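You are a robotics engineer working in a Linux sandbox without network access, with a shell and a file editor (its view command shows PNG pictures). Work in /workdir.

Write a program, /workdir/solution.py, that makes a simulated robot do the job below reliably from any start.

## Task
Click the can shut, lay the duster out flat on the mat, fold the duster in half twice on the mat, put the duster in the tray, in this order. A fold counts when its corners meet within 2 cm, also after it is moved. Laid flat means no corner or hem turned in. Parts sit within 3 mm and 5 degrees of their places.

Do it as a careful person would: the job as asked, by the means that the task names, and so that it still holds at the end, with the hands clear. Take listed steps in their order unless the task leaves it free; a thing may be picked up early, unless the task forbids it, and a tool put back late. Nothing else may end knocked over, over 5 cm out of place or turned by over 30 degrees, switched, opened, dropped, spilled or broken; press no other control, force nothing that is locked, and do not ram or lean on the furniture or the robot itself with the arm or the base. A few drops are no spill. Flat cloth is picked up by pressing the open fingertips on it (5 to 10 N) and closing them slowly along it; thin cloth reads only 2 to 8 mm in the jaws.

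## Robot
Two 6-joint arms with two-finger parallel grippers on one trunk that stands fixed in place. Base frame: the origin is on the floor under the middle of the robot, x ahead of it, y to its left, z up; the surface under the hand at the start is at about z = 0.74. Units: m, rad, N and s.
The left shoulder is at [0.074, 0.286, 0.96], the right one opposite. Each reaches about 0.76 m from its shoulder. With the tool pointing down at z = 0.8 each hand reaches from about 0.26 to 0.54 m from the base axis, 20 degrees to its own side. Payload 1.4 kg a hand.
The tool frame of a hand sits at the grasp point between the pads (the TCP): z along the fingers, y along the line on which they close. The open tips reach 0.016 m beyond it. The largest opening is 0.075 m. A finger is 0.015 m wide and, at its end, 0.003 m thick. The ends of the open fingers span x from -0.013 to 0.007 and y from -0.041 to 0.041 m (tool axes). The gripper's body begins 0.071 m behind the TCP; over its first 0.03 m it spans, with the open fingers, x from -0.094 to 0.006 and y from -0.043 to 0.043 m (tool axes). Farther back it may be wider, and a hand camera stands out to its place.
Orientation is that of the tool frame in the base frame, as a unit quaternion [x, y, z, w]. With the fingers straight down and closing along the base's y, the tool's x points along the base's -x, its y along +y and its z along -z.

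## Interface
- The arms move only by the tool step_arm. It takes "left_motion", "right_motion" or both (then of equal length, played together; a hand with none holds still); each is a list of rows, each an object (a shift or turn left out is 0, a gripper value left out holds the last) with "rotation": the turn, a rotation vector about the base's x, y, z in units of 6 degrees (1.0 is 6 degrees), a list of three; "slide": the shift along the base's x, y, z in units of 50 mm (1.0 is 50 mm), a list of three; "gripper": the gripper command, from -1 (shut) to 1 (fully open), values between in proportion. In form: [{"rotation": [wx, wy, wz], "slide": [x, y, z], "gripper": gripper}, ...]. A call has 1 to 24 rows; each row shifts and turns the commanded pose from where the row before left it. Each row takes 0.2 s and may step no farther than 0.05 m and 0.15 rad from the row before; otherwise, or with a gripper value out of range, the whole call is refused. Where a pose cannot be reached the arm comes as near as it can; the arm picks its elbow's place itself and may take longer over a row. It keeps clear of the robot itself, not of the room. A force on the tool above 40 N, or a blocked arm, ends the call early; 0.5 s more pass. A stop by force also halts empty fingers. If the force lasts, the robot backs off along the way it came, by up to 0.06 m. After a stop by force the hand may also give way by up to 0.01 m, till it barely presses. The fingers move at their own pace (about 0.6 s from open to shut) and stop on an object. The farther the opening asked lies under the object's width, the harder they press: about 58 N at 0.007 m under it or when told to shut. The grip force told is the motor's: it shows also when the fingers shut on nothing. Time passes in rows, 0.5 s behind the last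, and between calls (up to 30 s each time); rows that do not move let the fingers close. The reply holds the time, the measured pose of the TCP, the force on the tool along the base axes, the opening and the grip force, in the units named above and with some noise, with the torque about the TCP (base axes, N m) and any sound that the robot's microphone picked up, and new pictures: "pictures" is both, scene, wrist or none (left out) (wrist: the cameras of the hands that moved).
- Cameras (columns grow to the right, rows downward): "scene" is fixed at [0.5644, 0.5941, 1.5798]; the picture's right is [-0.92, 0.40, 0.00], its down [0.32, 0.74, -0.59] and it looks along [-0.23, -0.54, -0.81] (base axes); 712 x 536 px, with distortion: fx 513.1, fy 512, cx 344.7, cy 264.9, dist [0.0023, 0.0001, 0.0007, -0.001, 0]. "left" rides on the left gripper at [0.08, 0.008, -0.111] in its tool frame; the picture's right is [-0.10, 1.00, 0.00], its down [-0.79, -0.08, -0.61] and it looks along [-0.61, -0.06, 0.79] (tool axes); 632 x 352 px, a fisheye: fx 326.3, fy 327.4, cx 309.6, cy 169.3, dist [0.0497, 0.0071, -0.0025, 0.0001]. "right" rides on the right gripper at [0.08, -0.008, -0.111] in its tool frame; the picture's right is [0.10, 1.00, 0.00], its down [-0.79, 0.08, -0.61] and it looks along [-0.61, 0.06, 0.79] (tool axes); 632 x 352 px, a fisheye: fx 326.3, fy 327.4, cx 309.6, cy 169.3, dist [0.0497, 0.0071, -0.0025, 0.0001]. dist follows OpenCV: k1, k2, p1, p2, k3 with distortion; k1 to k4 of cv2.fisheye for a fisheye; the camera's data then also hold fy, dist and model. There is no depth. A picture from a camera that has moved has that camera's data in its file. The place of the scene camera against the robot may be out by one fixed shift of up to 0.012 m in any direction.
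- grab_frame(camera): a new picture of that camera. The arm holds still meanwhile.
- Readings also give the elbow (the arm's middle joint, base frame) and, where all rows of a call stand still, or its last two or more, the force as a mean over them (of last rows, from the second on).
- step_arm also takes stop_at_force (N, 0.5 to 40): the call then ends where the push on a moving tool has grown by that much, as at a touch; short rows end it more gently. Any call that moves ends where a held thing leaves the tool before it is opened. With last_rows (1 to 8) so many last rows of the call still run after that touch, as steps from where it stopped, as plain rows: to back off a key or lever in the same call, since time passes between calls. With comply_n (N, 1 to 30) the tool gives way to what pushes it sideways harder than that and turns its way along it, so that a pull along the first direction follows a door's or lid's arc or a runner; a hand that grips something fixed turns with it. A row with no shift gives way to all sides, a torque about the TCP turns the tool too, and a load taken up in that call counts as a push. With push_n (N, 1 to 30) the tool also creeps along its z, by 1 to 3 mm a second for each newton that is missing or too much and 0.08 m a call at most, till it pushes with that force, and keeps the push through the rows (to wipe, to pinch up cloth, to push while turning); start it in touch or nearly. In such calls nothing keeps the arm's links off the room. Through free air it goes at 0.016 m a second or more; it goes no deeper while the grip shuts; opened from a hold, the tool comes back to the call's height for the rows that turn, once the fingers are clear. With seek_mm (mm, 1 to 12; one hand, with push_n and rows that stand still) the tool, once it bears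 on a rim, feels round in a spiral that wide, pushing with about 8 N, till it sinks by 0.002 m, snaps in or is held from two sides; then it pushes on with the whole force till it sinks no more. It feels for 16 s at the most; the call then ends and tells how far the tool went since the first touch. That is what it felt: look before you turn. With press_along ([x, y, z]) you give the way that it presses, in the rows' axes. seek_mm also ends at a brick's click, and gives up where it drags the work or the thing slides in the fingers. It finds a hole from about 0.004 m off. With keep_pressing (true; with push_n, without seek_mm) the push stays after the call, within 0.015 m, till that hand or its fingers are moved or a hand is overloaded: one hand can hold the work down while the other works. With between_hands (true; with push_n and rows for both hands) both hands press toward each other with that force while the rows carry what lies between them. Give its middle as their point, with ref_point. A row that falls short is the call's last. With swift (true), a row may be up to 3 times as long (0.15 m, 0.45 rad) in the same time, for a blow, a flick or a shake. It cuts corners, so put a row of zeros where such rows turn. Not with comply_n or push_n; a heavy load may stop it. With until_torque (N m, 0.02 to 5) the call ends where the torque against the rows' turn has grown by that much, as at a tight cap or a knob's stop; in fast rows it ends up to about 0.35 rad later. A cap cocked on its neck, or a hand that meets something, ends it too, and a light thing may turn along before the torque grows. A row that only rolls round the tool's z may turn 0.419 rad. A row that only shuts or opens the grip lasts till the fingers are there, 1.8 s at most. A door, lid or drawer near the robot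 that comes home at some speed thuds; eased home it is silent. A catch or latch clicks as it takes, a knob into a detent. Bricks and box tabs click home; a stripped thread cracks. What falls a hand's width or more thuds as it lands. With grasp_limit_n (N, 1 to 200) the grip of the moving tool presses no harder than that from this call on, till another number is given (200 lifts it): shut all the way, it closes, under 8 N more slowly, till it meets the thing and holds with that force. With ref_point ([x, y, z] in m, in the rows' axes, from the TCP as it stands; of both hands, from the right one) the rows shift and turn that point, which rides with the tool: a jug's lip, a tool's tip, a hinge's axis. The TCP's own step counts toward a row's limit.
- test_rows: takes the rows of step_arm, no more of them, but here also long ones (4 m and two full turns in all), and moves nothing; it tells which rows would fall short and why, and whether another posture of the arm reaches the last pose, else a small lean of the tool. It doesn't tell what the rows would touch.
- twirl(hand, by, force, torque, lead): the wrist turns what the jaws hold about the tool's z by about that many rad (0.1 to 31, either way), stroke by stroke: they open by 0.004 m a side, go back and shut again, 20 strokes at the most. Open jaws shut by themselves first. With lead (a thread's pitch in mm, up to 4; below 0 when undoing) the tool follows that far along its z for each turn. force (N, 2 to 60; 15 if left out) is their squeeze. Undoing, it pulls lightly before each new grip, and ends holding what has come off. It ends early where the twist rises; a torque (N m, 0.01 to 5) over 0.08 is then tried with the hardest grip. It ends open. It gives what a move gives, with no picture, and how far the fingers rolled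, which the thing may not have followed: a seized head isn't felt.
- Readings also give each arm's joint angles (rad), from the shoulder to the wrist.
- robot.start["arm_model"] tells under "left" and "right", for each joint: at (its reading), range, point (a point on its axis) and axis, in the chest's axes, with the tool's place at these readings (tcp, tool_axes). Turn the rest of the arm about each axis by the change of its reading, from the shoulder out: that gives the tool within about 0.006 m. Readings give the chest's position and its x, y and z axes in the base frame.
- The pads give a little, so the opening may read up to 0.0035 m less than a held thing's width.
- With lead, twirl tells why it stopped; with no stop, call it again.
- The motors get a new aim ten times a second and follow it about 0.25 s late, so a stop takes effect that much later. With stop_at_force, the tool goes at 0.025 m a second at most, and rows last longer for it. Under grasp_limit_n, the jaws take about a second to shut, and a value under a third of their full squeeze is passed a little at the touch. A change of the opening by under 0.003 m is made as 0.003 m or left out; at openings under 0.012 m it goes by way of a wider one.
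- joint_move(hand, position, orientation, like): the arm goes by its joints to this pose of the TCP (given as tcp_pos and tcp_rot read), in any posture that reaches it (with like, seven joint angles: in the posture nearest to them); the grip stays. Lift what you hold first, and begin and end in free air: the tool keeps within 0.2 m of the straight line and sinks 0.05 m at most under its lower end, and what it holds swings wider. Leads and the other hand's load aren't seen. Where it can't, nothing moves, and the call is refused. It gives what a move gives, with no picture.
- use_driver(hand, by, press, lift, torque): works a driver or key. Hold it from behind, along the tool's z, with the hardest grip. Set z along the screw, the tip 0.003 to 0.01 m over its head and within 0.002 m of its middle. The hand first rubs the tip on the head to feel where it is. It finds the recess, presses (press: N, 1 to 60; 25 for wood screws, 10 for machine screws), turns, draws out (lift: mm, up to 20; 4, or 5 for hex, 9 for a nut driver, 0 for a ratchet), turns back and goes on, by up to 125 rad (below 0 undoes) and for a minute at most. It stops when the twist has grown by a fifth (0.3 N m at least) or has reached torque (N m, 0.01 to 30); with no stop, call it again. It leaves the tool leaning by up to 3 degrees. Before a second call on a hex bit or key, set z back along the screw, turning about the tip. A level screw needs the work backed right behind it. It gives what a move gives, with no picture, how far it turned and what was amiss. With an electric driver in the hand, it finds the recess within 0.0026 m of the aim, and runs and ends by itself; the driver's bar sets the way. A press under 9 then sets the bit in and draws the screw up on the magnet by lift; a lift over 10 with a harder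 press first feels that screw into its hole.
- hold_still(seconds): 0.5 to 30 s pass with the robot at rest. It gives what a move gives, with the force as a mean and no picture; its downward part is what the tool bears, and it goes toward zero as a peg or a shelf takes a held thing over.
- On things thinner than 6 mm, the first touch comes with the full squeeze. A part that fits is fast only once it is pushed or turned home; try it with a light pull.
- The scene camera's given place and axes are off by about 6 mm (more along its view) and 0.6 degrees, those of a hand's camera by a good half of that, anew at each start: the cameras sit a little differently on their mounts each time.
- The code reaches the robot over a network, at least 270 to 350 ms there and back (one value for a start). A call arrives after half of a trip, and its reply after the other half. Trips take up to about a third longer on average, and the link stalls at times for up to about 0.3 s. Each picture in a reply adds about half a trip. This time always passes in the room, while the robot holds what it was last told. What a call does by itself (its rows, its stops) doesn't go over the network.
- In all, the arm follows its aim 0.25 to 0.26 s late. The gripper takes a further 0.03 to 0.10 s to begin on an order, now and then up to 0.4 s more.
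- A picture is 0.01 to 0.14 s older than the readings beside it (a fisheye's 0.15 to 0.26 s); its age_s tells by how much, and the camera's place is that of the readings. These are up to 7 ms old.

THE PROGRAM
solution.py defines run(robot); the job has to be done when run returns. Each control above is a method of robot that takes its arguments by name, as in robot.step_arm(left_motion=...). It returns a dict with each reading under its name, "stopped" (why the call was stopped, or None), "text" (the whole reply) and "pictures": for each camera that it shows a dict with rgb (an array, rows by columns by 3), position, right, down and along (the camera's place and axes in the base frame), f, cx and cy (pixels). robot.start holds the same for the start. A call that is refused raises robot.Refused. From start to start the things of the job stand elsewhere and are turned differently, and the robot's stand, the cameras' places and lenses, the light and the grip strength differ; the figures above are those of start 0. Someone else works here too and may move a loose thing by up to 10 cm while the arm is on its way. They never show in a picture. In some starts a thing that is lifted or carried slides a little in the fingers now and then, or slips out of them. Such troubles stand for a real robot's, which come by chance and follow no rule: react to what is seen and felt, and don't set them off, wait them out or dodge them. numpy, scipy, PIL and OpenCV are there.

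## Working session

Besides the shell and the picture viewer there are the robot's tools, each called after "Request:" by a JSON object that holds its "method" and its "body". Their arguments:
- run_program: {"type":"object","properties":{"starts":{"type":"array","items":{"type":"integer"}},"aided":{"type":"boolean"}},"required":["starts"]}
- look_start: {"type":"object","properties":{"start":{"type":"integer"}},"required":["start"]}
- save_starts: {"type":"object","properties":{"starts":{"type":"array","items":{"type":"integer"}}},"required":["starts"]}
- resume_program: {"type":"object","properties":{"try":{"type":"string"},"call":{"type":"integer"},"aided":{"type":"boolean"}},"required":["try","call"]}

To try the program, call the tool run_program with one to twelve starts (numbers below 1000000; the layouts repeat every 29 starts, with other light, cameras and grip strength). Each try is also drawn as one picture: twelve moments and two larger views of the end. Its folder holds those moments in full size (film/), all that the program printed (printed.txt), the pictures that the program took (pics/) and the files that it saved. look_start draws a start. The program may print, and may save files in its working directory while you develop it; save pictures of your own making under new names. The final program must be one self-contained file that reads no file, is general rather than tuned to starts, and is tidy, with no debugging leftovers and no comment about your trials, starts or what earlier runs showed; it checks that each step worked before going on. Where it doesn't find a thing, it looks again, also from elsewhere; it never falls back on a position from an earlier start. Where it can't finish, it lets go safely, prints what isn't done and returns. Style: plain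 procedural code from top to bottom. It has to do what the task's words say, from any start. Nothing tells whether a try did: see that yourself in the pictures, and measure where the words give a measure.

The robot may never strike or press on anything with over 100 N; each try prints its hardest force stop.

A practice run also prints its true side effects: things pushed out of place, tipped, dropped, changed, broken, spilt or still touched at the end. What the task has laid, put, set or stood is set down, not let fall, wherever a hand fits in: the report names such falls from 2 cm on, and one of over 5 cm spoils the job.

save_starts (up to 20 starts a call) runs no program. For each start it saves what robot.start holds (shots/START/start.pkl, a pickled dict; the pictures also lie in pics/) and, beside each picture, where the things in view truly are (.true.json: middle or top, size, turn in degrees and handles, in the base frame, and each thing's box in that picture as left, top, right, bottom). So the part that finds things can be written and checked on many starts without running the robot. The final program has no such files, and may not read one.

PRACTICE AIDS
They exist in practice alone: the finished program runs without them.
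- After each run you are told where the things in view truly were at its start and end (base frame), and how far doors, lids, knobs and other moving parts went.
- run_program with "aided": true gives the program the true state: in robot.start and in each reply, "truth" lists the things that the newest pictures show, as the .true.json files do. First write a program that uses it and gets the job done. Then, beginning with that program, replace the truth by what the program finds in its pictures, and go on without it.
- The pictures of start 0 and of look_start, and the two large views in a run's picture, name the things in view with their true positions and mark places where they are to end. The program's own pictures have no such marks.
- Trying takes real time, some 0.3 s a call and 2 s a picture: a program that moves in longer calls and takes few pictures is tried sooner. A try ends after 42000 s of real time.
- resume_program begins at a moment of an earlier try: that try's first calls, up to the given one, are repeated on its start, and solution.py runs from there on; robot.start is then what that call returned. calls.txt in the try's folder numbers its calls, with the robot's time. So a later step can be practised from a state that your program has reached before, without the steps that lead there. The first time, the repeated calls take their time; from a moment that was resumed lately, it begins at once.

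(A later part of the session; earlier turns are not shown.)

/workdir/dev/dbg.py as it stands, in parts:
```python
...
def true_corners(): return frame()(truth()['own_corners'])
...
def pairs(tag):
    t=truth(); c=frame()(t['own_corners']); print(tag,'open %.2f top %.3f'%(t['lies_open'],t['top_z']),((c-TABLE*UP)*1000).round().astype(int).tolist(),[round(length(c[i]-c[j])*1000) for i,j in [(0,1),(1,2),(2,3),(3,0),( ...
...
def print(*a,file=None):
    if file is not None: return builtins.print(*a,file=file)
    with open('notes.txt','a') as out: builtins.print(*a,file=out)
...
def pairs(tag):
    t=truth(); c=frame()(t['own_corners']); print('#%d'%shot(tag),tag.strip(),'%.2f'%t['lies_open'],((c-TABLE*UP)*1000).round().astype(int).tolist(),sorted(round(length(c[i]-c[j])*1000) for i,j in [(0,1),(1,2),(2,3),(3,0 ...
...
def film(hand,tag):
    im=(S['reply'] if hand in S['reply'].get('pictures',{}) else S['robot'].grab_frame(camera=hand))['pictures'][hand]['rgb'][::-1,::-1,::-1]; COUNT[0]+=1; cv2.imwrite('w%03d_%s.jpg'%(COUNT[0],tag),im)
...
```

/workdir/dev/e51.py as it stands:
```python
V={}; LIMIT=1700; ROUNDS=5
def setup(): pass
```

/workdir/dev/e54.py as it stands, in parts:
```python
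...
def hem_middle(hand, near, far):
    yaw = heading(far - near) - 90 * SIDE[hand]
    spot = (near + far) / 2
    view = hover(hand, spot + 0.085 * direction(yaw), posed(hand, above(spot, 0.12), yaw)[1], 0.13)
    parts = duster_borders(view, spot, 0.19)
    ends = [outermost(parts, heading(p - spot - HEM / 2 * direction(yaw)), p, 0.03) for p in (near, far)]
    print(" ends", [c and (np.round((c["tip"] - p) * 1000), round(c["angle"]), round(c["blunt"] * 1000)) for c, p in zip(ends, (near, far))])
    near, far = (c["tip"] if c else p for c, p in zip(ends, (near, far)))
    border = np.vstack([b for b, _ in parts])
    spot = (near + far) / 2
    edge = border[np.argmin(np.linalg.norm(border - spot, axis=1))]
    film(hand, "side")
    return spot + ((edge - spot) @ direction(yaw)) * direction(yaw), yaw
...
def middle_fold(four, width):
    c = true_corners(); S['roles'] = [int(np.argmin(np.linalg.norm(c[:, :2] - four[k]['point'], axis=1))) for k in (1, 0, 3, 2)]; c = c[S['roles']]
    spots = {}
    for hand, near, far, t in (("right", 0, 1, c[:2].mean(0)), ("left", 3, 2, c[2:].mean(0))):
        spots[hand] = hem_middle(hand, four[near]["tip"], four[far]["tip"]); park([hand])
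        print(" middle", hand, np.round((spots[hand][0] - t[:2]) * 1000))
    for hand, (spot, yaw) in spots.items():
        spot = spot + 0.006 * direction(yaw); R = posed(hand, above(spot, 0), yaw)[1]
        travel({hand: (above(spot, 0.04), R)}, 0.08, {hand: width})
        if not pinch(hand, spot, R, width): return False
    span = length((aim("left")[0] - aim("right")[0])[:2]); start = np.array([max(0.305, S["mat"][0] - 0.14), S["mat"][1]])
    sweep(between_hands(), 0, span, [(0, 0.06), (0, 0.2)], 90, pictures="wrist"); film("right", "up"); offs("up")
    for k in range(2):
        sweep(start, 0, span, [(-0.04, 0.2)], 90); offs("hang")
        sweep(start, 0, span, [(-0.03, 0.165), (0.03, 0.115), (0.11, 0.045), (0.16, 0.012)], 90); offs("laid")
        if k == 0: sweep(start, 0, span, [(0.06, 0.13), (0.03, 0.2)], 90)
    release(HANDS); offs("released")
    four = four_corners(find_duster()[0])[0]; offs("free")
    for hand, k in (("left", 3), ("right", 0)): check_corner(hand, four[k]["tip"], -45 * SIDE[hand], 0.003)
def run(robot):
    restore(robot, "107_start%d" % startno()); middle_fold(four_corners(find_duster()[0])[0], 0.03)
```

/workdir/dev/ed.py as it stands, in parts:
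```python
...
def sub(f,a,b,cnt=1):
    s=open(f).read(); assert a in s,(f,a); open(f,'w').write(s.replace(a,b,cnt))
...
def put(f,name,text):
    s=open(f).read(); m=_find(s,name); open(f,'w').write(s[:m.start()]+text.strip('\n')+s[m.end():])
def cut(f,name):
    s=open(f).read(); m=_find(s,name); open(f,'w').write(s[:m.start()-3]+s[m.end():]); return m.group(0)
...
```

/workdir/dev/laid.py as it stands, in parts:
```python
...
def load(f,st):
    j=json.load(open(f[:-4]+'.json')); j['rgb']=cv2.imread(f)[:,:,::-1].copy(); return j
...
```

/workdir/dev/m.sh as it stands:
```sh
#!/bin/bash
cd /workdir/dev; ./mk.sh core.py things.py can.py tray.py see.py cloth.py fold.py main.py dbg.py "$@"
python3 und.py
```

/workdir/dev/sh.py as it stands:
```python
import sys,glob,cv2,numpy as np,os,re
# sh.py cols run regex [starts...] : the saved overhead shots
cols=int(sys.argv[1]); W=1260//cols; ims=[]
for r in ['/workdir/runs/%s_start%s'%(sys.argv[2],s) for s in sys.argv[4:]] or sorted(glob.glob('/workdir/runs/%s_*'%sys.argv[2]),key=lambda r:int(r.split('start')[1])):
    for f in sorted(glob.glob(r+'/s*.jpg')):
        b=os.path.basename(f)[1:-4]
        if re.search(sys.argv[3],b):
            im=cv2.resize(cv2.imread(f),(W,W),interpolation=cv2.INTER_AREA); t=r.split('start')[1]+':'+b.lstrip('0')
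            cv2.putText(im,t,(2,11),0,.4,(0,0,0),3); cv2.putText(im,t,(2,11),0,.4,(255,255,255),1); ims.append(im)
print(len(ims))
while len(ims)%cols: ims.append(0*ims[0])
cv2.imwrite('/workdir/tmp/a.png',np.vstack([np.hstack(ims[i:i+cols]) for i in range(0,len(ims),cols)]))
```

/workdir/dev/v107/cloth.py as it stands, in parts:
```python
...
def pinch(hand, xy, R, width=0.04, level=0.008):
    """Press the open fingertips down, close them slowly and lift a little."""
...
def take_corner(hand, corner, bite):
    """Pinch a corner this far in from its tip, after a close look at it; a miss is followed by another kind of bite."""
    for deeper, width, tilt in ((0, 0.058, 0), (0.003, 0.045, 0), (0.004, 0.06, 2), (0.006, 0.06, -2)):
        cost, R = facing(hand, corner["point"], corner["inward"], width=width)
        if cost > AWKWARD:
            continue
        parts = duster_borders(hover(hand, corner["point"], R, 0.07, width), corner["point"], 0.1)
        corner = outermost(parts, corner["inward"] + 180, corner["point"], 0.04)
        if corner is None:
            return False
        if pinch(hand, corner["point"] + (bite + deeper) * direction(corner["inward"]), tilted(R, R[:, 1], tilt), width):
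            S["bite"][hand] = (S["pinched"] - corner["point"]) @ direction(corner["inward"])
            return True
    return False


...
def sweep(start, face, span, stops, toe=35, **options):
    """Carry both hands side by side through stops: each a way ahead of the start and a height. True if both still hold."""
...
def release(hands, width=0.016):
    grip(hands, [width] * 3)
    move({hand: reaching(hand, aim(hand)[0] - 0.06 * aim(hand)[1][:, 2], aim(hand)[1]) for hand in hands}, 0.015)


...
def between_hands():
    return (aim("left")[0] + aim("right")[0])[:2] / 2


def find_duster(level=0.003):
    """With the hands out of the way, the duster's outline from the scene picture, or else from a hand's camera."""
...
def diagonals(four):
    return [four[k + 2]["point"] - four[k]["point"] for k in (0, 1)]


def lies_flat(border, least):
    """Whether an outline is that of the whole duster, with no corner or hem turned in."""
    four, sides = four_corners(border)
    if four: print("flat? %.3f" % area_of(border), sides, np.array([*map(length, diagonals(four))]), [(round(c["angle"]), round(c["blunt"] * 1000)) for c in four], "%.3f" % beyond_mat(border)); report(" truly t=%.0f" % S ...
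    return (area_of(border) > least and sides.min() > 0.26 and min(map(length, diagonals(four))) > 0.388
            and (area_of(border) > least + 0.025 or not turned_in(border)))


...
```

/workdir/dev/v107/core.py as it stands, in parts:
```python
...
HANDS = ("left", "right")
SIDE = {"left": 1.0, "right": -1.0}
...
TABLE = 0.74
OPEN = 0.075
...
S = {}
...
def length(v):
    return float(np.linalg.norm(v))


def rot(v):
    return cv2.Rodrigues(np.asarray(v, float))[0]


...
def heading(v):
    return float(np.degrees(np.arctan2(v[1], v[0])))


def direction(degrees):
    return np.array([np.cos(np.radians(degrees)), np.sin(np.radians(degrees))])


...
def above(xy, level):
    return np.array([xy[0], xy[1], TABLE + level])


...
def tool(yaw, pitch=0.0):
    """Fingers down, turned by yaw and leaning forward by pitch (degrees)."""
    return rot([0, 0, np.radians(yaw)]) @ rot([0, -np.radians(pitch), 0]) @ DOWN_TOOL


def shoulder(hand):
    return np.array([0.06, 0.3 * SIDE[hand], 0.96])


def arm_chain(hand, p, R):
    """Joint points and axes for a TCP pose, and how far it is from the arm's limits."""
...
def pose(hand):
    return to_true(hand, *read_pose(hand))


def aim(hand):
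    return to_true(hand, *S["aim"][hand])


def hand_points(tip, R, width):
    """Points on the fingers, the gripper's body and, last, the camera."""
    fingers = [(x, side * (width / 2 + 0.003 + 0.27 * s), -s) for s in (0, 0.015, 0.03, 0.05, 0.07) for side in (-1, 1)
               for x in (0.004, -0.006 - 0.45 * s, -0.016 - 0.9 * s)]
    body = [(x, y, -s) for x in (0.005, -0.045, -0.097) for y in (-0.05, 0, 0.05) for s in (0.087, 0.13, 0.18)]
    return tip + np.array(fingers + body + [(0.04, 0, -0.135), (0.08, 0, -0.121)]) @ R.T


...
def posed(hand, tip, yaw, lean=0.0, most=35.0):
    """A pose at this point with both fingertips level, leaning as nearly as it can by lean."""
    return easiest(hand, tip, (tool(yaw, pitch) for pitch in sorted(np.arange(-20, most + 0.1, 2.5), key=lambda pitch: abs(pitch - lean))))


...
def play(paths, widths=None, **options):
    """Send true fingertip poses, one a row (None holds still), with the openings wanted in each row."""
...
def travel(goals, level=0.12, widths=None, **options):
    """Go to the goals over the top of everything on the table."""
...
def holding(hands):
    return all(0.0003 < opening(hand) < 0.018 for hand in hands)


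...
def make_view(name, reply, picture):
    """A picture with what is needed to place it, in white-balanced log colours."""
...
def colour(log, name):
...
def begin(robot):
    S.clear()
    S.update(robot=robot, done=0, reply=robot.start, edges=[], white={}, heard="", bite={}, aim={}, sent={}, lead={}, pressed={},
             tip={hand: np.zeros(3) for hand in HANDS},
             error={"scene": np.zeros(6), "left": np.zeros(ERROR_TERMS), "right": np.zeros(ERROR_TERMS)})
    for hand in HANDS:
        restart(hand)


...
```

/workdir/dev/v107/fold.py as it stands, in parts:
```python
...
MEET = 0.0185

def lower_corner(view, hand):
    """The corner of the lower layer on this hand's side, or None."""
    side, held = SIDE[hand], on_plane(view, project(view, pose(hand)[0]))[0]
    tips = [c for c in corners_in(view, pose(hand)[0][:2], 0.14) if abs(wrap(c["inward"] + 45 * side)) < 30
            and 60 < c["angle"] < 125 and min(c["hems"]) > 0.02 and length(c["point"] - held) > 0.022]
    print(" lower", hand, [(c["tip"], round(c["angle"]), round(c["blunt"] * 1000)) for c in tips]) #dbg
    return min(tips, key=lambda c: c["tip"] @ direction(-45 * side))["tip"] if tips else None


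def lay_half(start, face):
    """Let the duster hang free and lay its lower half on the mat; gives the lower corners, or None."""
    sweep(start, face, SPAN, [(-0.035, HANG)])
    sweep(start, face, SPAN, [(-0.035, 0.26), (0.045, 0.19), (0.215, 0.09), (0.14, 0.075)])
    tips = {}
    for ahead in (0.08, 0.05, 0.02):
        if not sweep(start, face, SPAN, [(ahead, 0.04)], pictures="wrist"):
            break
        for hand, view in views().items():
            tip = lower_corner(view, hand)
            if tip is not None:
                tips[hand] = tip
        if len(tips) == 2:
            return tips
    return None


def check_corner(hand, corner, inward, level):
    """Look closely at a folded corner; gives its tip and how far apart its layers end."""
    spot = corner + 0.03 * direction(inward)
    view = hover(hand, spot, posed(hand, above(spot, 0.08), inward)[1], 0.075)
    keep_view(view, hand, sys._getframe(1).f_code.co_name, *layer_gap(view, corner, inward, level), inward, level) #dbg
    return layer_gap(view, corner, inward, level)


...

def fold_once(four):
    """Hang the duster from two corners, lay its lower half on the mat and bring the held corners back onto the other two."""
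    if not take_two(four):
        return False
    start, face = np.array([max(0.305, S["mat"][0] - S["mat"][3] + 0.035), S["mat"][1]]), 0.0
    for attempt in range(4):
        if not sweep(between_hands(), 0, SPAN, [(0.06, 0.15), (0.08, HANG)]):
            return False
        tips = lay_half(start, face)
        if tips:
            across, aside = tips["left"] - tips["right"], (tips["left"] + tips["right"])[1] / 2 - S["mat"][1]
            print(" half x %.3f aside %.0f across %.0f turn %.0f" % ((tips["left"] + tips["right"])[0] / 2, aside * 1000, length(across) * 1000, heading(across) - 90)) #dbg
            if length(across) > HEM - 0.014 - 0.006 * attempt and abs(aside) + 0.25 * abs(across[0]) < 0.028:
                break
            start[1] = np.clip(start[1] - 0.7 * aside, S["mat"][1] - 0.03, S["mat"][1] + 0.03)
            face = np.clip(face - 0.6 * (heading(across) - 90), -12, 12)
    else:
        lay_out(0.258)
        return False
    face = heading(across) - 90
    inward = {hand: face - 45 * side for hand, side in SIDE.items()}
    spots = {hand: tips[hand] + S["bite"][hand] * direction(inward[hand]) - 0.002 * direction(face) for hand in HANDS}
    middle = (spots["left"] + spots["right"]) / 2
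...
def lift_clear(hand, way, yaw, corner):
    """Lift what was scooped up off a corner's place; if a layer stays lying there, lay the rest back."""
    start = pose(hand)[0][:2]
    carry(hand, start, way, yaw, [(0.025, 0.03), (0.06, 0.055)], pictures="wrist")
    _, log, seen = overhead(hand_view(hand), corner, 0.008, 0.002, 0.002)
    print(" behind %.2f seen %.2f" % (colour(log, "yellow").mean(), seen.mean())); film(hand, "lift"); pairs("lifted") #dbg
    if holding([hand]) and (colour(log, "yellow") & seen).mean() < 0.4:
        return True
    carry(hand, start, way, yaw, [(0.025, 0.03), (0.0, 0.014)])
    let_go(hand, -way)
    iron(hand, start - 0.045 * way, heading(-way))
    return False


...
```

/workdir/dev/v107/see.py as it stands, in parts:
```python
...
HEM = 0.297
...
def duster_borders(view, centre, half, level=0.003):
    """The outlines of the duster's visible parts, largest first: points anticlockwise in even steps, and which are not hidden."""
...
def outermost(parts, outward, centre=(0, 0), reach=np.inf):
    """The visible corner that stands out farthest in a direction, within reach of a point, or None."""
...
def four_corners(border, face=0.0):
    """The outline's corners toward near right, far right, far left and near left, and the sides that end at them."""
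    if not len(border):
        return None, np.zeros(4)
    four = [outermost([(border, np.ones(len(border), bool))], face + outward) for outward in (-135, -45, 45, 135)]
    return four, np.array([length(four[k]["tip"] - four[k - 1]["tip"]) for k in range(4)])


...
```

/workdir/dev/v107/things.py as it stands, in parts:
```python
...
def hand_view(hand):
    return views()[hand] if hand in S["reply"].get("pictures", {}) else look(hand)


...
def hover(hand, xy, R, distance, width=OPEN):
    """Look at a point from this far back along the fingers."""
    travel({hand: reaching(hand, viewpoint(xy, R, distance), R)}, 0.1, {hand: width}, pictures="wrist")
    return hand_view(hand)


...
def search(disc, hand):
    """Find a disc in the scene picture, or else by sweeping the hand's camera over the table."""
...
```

```bash
cd /workdir/dev; cat ../runs/108_start54/notes.txt; tail -7 ../runs/108_start54/log.txt | cut -c1-200; python3 - <<'E'
import cv2,glob,numpy as np
cv2.imwrite('/workdir/tmp/a.png',np.hstack([cv2.imread(f) for f in sorted(glob.glob('/workdir/runs/108_start54/w*.jpg'))]))
E
```

```text
 ends [(array([-1., 14.]), 71, 5), (array([ 1., 24.]), 180, 20)]
 middle right [-4.  9.]
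 ends [(array([ 0., -1.]), 88, 3), (array([  1., -20.]), 180, 20)]
 middle left [ -0. -14.]
 pinch right middle_fold w 30 roll 0.0/-0.6 lean -0 off -3 -3 z 1.7 up 18 o 0.0
333 lower<pinch r [452 -18  12] d[-1  4 -2] y-264 p-0 r-0.3 f[-5 -5  1] o30.1  
334 settle<lower r [451 -16   8] d[-2  3 -2] y-266 p0 r-0.3 f[0 0 1] o30.1  
335 settle<lower r [446 -22   3] d[2 7 3] y-265 p-1 r0.8 f[0 2 0] o30.1  
337 settle<lower r [451 -17   8] d[2 6 3] y-266 p0 r0.1 f[-3 -4  0] o30.1  
339 press<pinch r [453 -15   2] d[  0   3 -14] y-265 p1 r-0.6 f[-1 -1  6] o30.1  
341 shut<pinch r [452 -16   1] d[  1   4 -14] y-265 p0 r-0.4 f[-2 -2  7] o0.0  
343 pinch<middle_fold r [452 -18  18] d[0 7 0] y-265 p-0 r-0.1 f[ 0  0 -1] o0.0  
```

View /workdir/tmp/a.png

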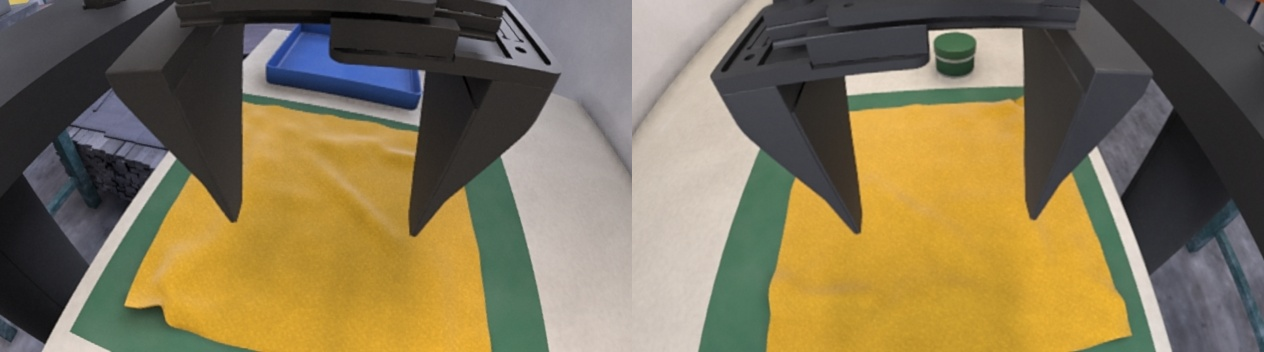

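```bash
cd /workdir/dev; sed -i 's/spot + 0.085 \* direction/spot + 0.03 * direction/; s/find_duster()\[0\])\[0\], 0.03)/find_duster()[0])[0], 0.044)/; s/if not pinch(hand, spot, R, width): return False/if not any(pinch(hand, spot, R, w) for w in (width, 0.056)): return False/' e54.py; ./m.sh e54.py
```

```text
dups ['play', 'fold_once', 'run', 'report', 'pairs']
shadow cloth in layer_gap
undefined run {'refusal'}
```

Request:
{"method": "resume_program", "body": {"try": "107_start54", "call": 130, "aided": true}}

```text
start 54: the program ran to its end; ended at 419 s after 48 calls; force stops 0; side effects: none; picture: runs/109_start54/film.png
truly, at the start (base frame, m): wax can middle [0.404, -0.12, 0.759], turned 11.0 degrees; wax can lid middle [0.319, -0.197, 0.746], turned 72.0 degrees; duster middle [0.549, -0.21, 0.759], its own corners [[0.487, -0.192, 0.741], [0.477, -0.282, 0.752], [0.594, -0.165, 0.744], [0.561, -0.095, 0.744]], 25% lying open; mat top [0.46, 0.105, 0.74], turned -90.0 degrees; tray top [0.425, 0.307, 0.744], turned -79.0 degrees; crayon middle [0.371, -0.361, 0.748], turned -20.0 degrees; tray middle [0.425, 0.307, 0.755], turned -79.0 degrees
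truly, at the end (base frame, m): wax can middle [0.405, -0.12, 0.759], turned 11.0 degrees; wax can lid middle [0.405, -0.12, 0.777], turned 133.0 degrees; duster middle [0.42, 0.105, 0.743], its own corners [[0.348, 0.253, 0.741], [0.357, -0.041, 0.754], [0.358, -0.046, 0.742], [0.356, 0.251, 0.741]], 49% lying open; mat top [0.46, 0.105, 0.74], turned -90.0 degrees; tray top [0.422, 0.426, 0.744], turned -90.0 degrees; tray middle [0.422, 0.426, 0.755], turned -90.0 degrees; crayon middle [0.371, -0.361, 0.748], turned -20.0 degrees
```

```bash
cd /workdir/dev; cat ../runs/109_start54/notes.txt; python3 sh.py 5 109 .
```

```text
 ends [(array([-2., 16.]), 75, 4), (array([ 1., -3.]), 89, 1)]
 middle right [-5.  0.]
 ends [(array([ 0., -0.]), 88, 3), (array([-1., -1.]), 95, 1)]
 middle left [-2.  0.]
 pinch right <genexpr> w 44 roll 0.0/0.5 lean -0 off 1 1 z 0.8 up 19 o 2.1
 pinch left <genexpr> w 44 roll 0.0/0.1 lean -0 off -1 -0 z 0.6 up 23 o 2.1
#4 up 0.10 [[435, -35, 70], [413, -28, 82], [441, 260, 67], [448, 255, 67]]
   >> up R [-22.   7.  12.] L [-7.  5.  0.]
#5 hang 0.08 [[271, -39, 67], [258, -37, 79], [273, 255, 66], [282, 251, 66]]
   >> hang R [-13.   2.  12.] L [-9.  4.  0.]
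#6 laid 0.48 [[361, -46, 1], [361, -40, 14], [351, 254, 1], [357, 252, 1]]
   >> laid R [-0.  6. 13.] L [-6.  2.  0.]
#7 hang 0.09 [[272, -37, 67], [263, -35, 77], [274, 256, 69], [284, 254, 68]]
   >> hang R [-9.  2. 10.] L [-10.   2.   1.]
#8 laid 0.47 [[362, -45, 1], [360, -40, 14], [351, 256, 1], [359, 254, 1]]
   >> laid R [-2.  5. 13.] L [-8.  2.  0.]
#9 released 0.49 [[361, -44, 2], [360, -39, 14], [351, 255, 1], [359, 253, 1]]
   >> released R [-1.  5. 12.] L [-8.  2.  0.]
#10 free 0.49 [[361, -44, 2], [360, -39, 14], [351, 255, 1], [359, 253, 1]]
   >> free R [-1.  5. 12.] L [-8.  2.  0.]
#11 oncel 0.49 [[362, -44, 2], [361, -39, 14], [351, 255, 1], [359, 253, 1]]
 gap 1 e0
#12 oncer 0.49 [[362, -44, 2], [361, -39, 14], [351, 255, 1], [359, 253, 1]]
 gap 9 e4
9
```

View /workdir/tmp/a.png

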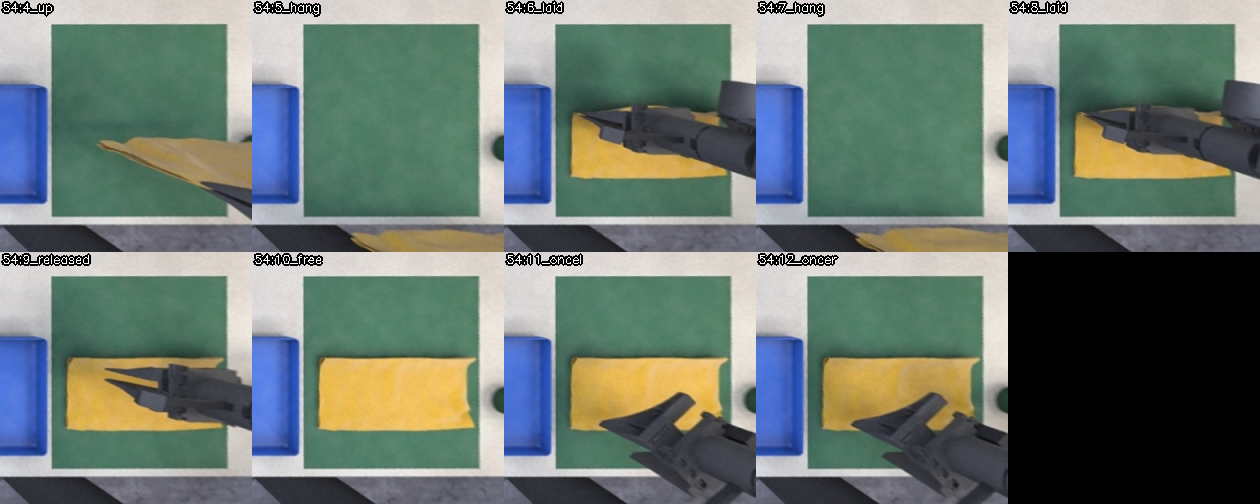

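Request:
{"method": "save_starts", "body": {"starts": [66,67,68,69,70,71,72,73,74,75,76,77,78,79,80,81,82,83,91,120]}}

```text
shots/66: start.pkl, pics/000_scene.true.json, pics/000_right.true.json, pics/000_left.true.json
shots/67: start.pkl, pics/000_scene.true.json, pics/000_right.true.json, pics/000_left.true.json
shots/68: start.pkl, pics/000_scene.true.json, pics/000_right.true.json, pics/000_left.true.json
shots/69: start.pkl, pics/000_scene.true.json, pics/000_right.true.json, pics/000_left.true.json
shots/70: start.pkl, pics/000_scene.true.json, pics/000_right.true.json, pics/000_left.true.json
shots/71: start.pkl, pics/000_scene.true.json, pics/000_right.true.json, pics/000_left.true.json
shots/72: start.pkl, pics/000_scene.true.json, pics/000_right.true.json, pics/000_left.true.json
shots/73: start.pkl, pics/000_scene.true.json, pics/000_right.true.json, pics/000_left.true.json
shots/74: start.pkl, pics/000_scene.true.json, pics/000_right.true.json, pics/000_left.true.json
shots/75: start.pkl, pics/000_scene.true.json, pics/000_right.true.json, pics/000_left.true.json
shots/76: start.pkl, pics/000_scene.true.json, pics/000_right.true.json, pics/000_left.true.json
shots/77: start.pkl, pics/000_scene.true.json, pics/000_right.true.json, pics/000_left.true.json
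shots/78: start.pkl, pics/000_scene.true.json, pics/000_right.true.json, pics/000_left.true.json
shots/79: start.pkl, pics/000_scene.true.json, pics/000_right.true.json, pics/000_left.true.json
shots/80: start.pkl, pics/000_scene.true.json, pics/000_right.true.json, pics/000_left.true.json
shots/81: start.pkl, pics/000_scene.true.json, pics/000_right.true.json, pics/000_left.true.json
shots/82: start.pkl, pics/000_scene.true.json, pics/000_right.true.json, pics/000_left.true.json
shots/83: start.pkl, pics/000_scene.true.json, pics/000_right.true.json, pics/000_left.true.json
shots/91: start.pkl, pics/000_scene.true.json, pics/000_right.true.json, pics/000_left.true.json
shots/120: start.pkl, pics/000_scene.true.json, pics/000_right.true.json, pics/000_left.true.json
```

Request:
{"method": "save_starts", "body": {"starts": [84,85,86,87,88,89,90,92,93,94,95,96,97,98,99,100,101,102,103,104]}}

```text
shots/84: start.pkl, pics/000_scene.true.json, pics/000_right.true.json, pics/000_left.true.json
shots/85: start.pkl, pics/000_scene.true.json, pics/000_right.true.json, pics/000_left.true.json
shots/86: start.pkl, pics/000_scene.true.json, pics/000_right.true.json, pics/000_left.true.json
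shots/87: start.pkl, pics/000_scene.true.json, pics/000_right.true.json, pics/000_left.true.json
shots/88: start.pkl, pics/000_scene.true.json, pics/000_right.true.json, pics/000_left.true.json
shots/89: start.pkl, pics/000_scene.true.json, pics/000_right.true.json, pics/000_left.true.json
shots/90: start.pkl, pics/000_scene.true.json, pics/000_right.true.json, pics/000_left.true.json
shots/92: start.pkl, pics/000_scene.true.json, pics/000_right.true.json, pics/000_left.true.json
shots/93: start.pkl, pics/000_scene.true.json, pics/000_right.true.json, pics/000_left.true.json
shots/94: start.pkl, pics/000_scene.true.json, pics/000_right.true.json, pics/000_left.true.json
shots/95: start.pkl, pics/000_scene.true.json, pics/000_right.true.json, pics/000_left.true.json
shots/96: start.pkl, pics/000_scene.true.json, pics/000_right.true.json, pics/000_left.true.json
shots/97: start.pkl, pics/000_scene.true.json, pics/000_right.true.json, pics/000_left.true.json
shots/98: start.pkl, pics/000_scene.true.json, pics/000_right.true.json, pics/000_left.true.json
shots/99: start.pkl, pics/000_scene.true.json, pics/000_right.true.json, pics/000_left.true.json
shots/100: start.pkl, pics/000_scene.true.json, pics/000_right.true.json, pics/000_left.true.json
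shots/101: start.pkl, pics/000_scene.true.json, pics/000_right.true.json, pics/000_left.true.json
shots/102: start.pkl, pics/000_scene.true.json, pics/000_right.true.json, pics/000_left.true.json
shots/103: start.pkl, pics/000_scene.true.json, pics/000_right.true.json, pics/000_left.true.json
shots/104: start.pkl, pics/000_scene.true.json, pics/000_right.true.json, pics/000_left.true.json
```

```bash
cd /workdir; python3 - <<'E'
import json,glob,re
P={}
for f in glob.glob('shots/*/pics/000_scene.json'):
    m=re.search(r'(?:shots/|start)(\d+)/',f)
    j=json.load(open(f)); P[int(m.group(1))]=j
for s in sorted(P):
    if s>65: print(s,*[round(x,2) for x in P[s]['position']],end=' | ')
E
```

```text
66 0.19 1.26 1.58 | 67 0.62 0.92 1.36 | 68 0.64 0.96 1.64 | 69 0.58 0.84 1.37 | 70 0.82 -0.95 1.63 | 71 0.68 1.11 1.55 | 72 0.69 0.46 1.59 | 73 0.69 -0.23 1.65 | 74 0.73 0.59 1.62 | 75 0.79 -0.33 1.69 | 76 0.71 -0.61 1.44 | 77 0.52 0.76 1.44 | 78 0.66 -0.47 1.74 | 79 0.71 0.77 1.53 | 80 0.78 -0.33 1.64 | 81 0.82 0.43 1.67 | 82 0.62 -0.75 1.44 | 83 0.48 0.64 1.56 | 84 -0.05 0.82 1.38 | 85 0.76 -0.25 1.65 | 86 0.66 0.46 1.65 | 87 0.68 0.47 1.62 | 88 0.64 0.6 1.63 | 89 0.73 -0.58 1.5 | 90 0.53 0.63 1.52 | 91 0.73 0.75 1.5 | 92 0.77 0.84 1.44 | 93 0.75 0.53 1.66 | 94 0.49 -1.24 1.82 | 95 0.67 0.86 1.4 | 96 0.74 -1.05 1.66 | 97 0.74 -0.32 1.62 | 98 0.55 0.77 1.49 | 99 0.75 0.82 1.82 | 100 0.73 0.63 1.55 | 101 0.8 -0.68 1.7 | 102 0.33 -0.95 1.57 | 103 0.61 -0.52 1.64 | 104 0.6 0.8 1.51 | 120 0.54 0.7 1.63 | 
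```

```bash
cd /workdir; python3 - <<'E'
import cv2,numpy as np
I=[cv2.resize(cv2.imread('shots/%d/pics/000_scene.png'%s),(420,316),interpolation=cv2.INTER_AREA) for s in (66,84,102)]
cv2.imwrite('tmp/a.png',np.hstack(I))
import pickle
d=pickle.load(open('shots/84/start.pkl','rb'))
for h in ('left','right'): print(h,[j['range'] for j in d['arm_model'][h]['joints']] if 'joints' in d['arm_model'][h] else d['arm_model'][h])
E
```

```text
left {'at': [0.48503, 0.18378, 0.0, 1.43169, 1.52105, 1.5591, 0.47264], 'range': [[-2.58309, 3.01942], [-1.53589, 2.05949], [0.0, 0.0], [0.03491, 3.05433], [-1.53589, 1.53589], [0.03491, 3.10669], [-2.05949, 2.05949]], 'point': [[0.06, 0.3, -0.0409], [0.0777, 0.2907, 0.0], [0.0777, 0.2907, 0.0], [0.1204, 0.2682, 0.2596], [0.3393, 0.1528, 0.3085], [0.3746, 0.1342, 0.2347], [0.3396, 0.1522, 0.1992]], 'axis': [[0.0, 0.0, -1.0], [0.4662, 0.8847, 0.0], [0.0, 0.0, 0.0], [0.4662, 0.8847, 0.0], [0.4662, 0.8847, 0.0], [0.8847, -0.4662, 0.005], [0.001, 0.0126, 0.9999]], 'slides': [False, False, False, False, False, False, False], 'tcp': [0.2955, 0.1511, 0.0683], 'tool_axes': [[-0.9999, 0.0124, 0.0008], [0.0124, 0.9998, -0.0126], [-0.001, -0.0126, -0.9999]]}
right {'at': [0.54995, 0.28135, 0.0, 1.5406, 1.32209, 1.55945, 0.53686], 'range': [[-2.58309, 3.01942], [-1.53589, 2.05949], [0.0, 0.0], [0.03491, 3.05433], [-1.53589, 1.53589], [0.03491, 3.10669], [-2.05949, 2.05949]], 'point': [[0.06, -0.3, -0.0409], [0.077, -0.2895, 0.0], [0.077, -0.2895, 0.0], [0.1395, -0.2512, 0.2536], [0.3545, -0.1194, 0.2509], [0.3881, -0.0988, 0.1768], [0.3541, -0.1192, 0.1416]], 'axis': [[0.0, 0.0, 1.0], [-0.5227, 0.8525, 0.0], [0.0, 0.0, 0.0], [-0.5227, 0.8525, 0.0], [-0.5227, 0.8525, 0.0], [-0.8525, -0.5227, 0.0024], [-0.0079, 0.0084, -0.9999]], 'slides': [False, False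, False, False, False, False, False], 'tcp': [0.3091, -0.1187, 0.0109], 'tool_axes': [[-0.9999, -0.0132, 0.0078], [-0.0132, 0.9999, 0.0085], [-0.0079, 0.0084, -0.9999]]}
```

View /workdir/tmp/a.png

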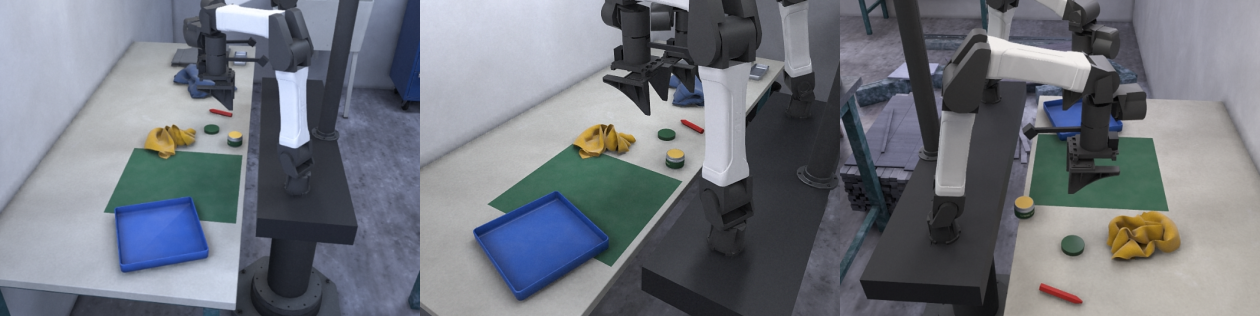

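```bash
cd /workdir/dev; cat > /tmp/p.py <<'E'
exec(open('ed.py').read())
cut('core.py','parked')
put('core.py','look','''
def parked(hand, swing=0.0):
    """The hand's pose at rest, swung outward round the shoulder by so many degrees."""
    Z = rot([0, 0, np.radians(swing * SIDE[hand])])
    return shoulder(hand) + Z @ [0.16, 0.11 * SIDE[hand], 0.01], Z @ tool(20 * SIDE[hand])


def in_sight(hand, swing):
    """How many points of a parked arm stand between the scene camera and the work."""
    eye = np.array(S["robot"].start["pictures"]["scene"]["position"])
    sights = np.vstack([hand_points(*parked(hand, swing), OPEN), arm_chain(hand, *parked(hand, swing))[0][2:]]) - eye
    shadows = eye[:2] + sights[:, :2] * (TABLE - eye[2]) / np.minimum(sights[:, 2:], -0.01)
    return np.all(np.abs(shadows - [0.42, 0.1]) < [0.24, 0.4], axis=1).sum()


def picture_of(name):
    return make_view(name, S["reply"], S["robot"].grab_frame(camera=name)["pictures"][name])


def look():
    """A new scene picture; a parked arm that would hide the work swings aside for it."""
    arcs = {}
    for hand in HANDS:
        swing = min(range(0, 106, 15), key=lambda swing: in_sight(hand, swing) + swing / 8)
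        if swing and length(aim(hand)[0] - parked(hand)[0]) < 0.05:
            arcs[hand] = [parked(hand, angle) for angle in range(0, swing + 1, 5)]
    if arcs:
        play({hand: arc + [None] * 2 for hand, arc in arcs.items()})
    view = picture_of("scene")
    if arcs:
        play({hand: arc[::-1] for hand, arc in arcs.items()})
    return view
''')
sub('things.py','else look(hand)','else picture_of(hand)')
cut('fold.py','lay_half')
put('fold.py','lower_corner','''
def take_side(hand, near, far):
    """Pinch a side hem just midway between its corners, which the hand's camera finds anew."""
    yaw, spot = heading(far - near) - 90 * SIDE[hand], (near + far) / 2
    for inside, width in ((0.006, 0.044), (0.01, 0.052), (0.016, 0.06)):
        parts = duster_borders(hover(hand, spot + 0.03 * direction(yaw), posed(hand, above(spot, 0.12), yaw)[1], 0.13), spot, 0.19)
        ends = [outermost(parts, heading(tip - spot - HEM / 2 * direction(yaw)), tip, 0.03) or {"tip": tip} for tip in (near, far)]
        near, far = (end["tip"] for end in ends)
        hem = outermost(parts, yaw + 180, (near + far) / 2, 0.02)
        spot = (near + far) / 2 + ((hem["point"] - (near + far) / 2) @ direction(yaw) if hem else 0) * direction(yaw)
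        R = posed(hand, above(spot, 0), yaw)[1]
        film(hand, "side"); t = true_corners()[S["roles"]]; t = (t[:2] if hand == "right" else t[2:]).mean(0)[:2] #dbg
        travel({hand: (above(spot, 0.04), R)}, 0.08, {hand: width})
        if pinch(hand, spot + inside * direction(yaw), R, width):
            print(" middle %s seen %.0f got %.0f" % (hand[0], (spot - t)[0] * 1000, (S["pinched"] - t)[0] * 1000)) #dbg
            return True
    return False
''')
put('fold.py','fold_once','''
def fold_once(four):
    """Lift the duster by the middles of its side hems till its halves hang together, and draw them flat onto the mat."""
    if not (take_side("right", four[0]["tip"], four[1]["tip"]) and take_side("left", four[3]["tip"], four[2]["tip"])):
        return False
    span = min(length((pose("left")[0] - pose("right")[0])[:2]), HEM - 0.016) - 0.003
    start = np.array([max(0.305, S["mat"][0] - 0.145), S["mat"][1]])
    sweep(between_hands(), 0, span, [(0.0, 0.06), (0.0, 0.2)], 90)
    sweep(start, 0, span, [(-0.05, 0.2)], 90)
    sweep(start, 0, span, [(-0.045, 0.165), (0.015, 0.115), (0.095, 0.045), (0.15, 0.012)], 90)
    release(HANDS)
    pairs("released") #dbg
    four, _ = four_corners(find_duster()[0])
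    return bool(four) and max(check_corner(hand, four[k]["tip"], -45 * SIDE[hand], 0.003)[1] for hand, k in (("left", 3), ("right", 0))) < MEET
''')
sub('fold.py','if holding([hand]) and (colour(log, "yellow") & seen).mean() < 0.4:','if holding([hand]) and (colour(log, "yellow") & seen).sum() < 0.4 * seen.sum() + 3:')
sub('cloth.py','''            S["bite"][hand] = (S["pinched"] - corner["point"]) @ direction(corner["inward"])
''','')
sub('core.py',' bite={},','')
sub('cloth.py','min(map(length, diagonals(four))) > 0.388','min(map(length, diagonals(four))) > 0.385')
E
python3 /tmp/p.py; ./m.sh e51.py; python3 - <<'E'
import glob,json,re,types
exec(open('/workdir/dev/core.py').read())
out=[]
for f in glob.glob('/workdir/shots/*/pics/000_scene.json')+['/workdir/runs/107_start62/pics/000_scene.json','/workdir/runs/101_start51/pics/000_scene.json']:
    j=json.load(open(f)); S['robot']=types.SimpleNamespace(start={'pictures':{'scene':j}})
    for h in HANDS:
        s=min(range(0,106,15),key=lambda s:in_sight(h,s)+s/8)
        if s or in_sight(h,0): out.append('%s%s:%d(%d>%d)'%(re.search(r'(\d+)/pics',f).group(1),h[0],s,in_sight(h,0),in_sight(h,s)))
print(*out)
E
```

```text
dups ['play', 'fold_once', 'report', 'pairs']
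shadow cloth in layer_gap
undefined run {'refusal'}
83l:15(6>0) 84l:90(45>0) 102r:45(40>0) 90l:0(1>1) 25l:15(2>0) 94r:30(18>0) 30l:0(1>1) 120l:15(5>0) 66l:45(49>0) 0l:0(1>1) 4r:15(7>0) 62r:60(61>0) 51r:30(9>0)
```

```bash
cd /workdir/dev; sed -i 's/LIMIT=1700/LIMIT=850/' e51.py; ./m.sh e51.py
```

```text
dups ['play', 'fold_once', 'report', 'pairs']
shadow cloth in layer_gap
undefined run {'refusal'}
```

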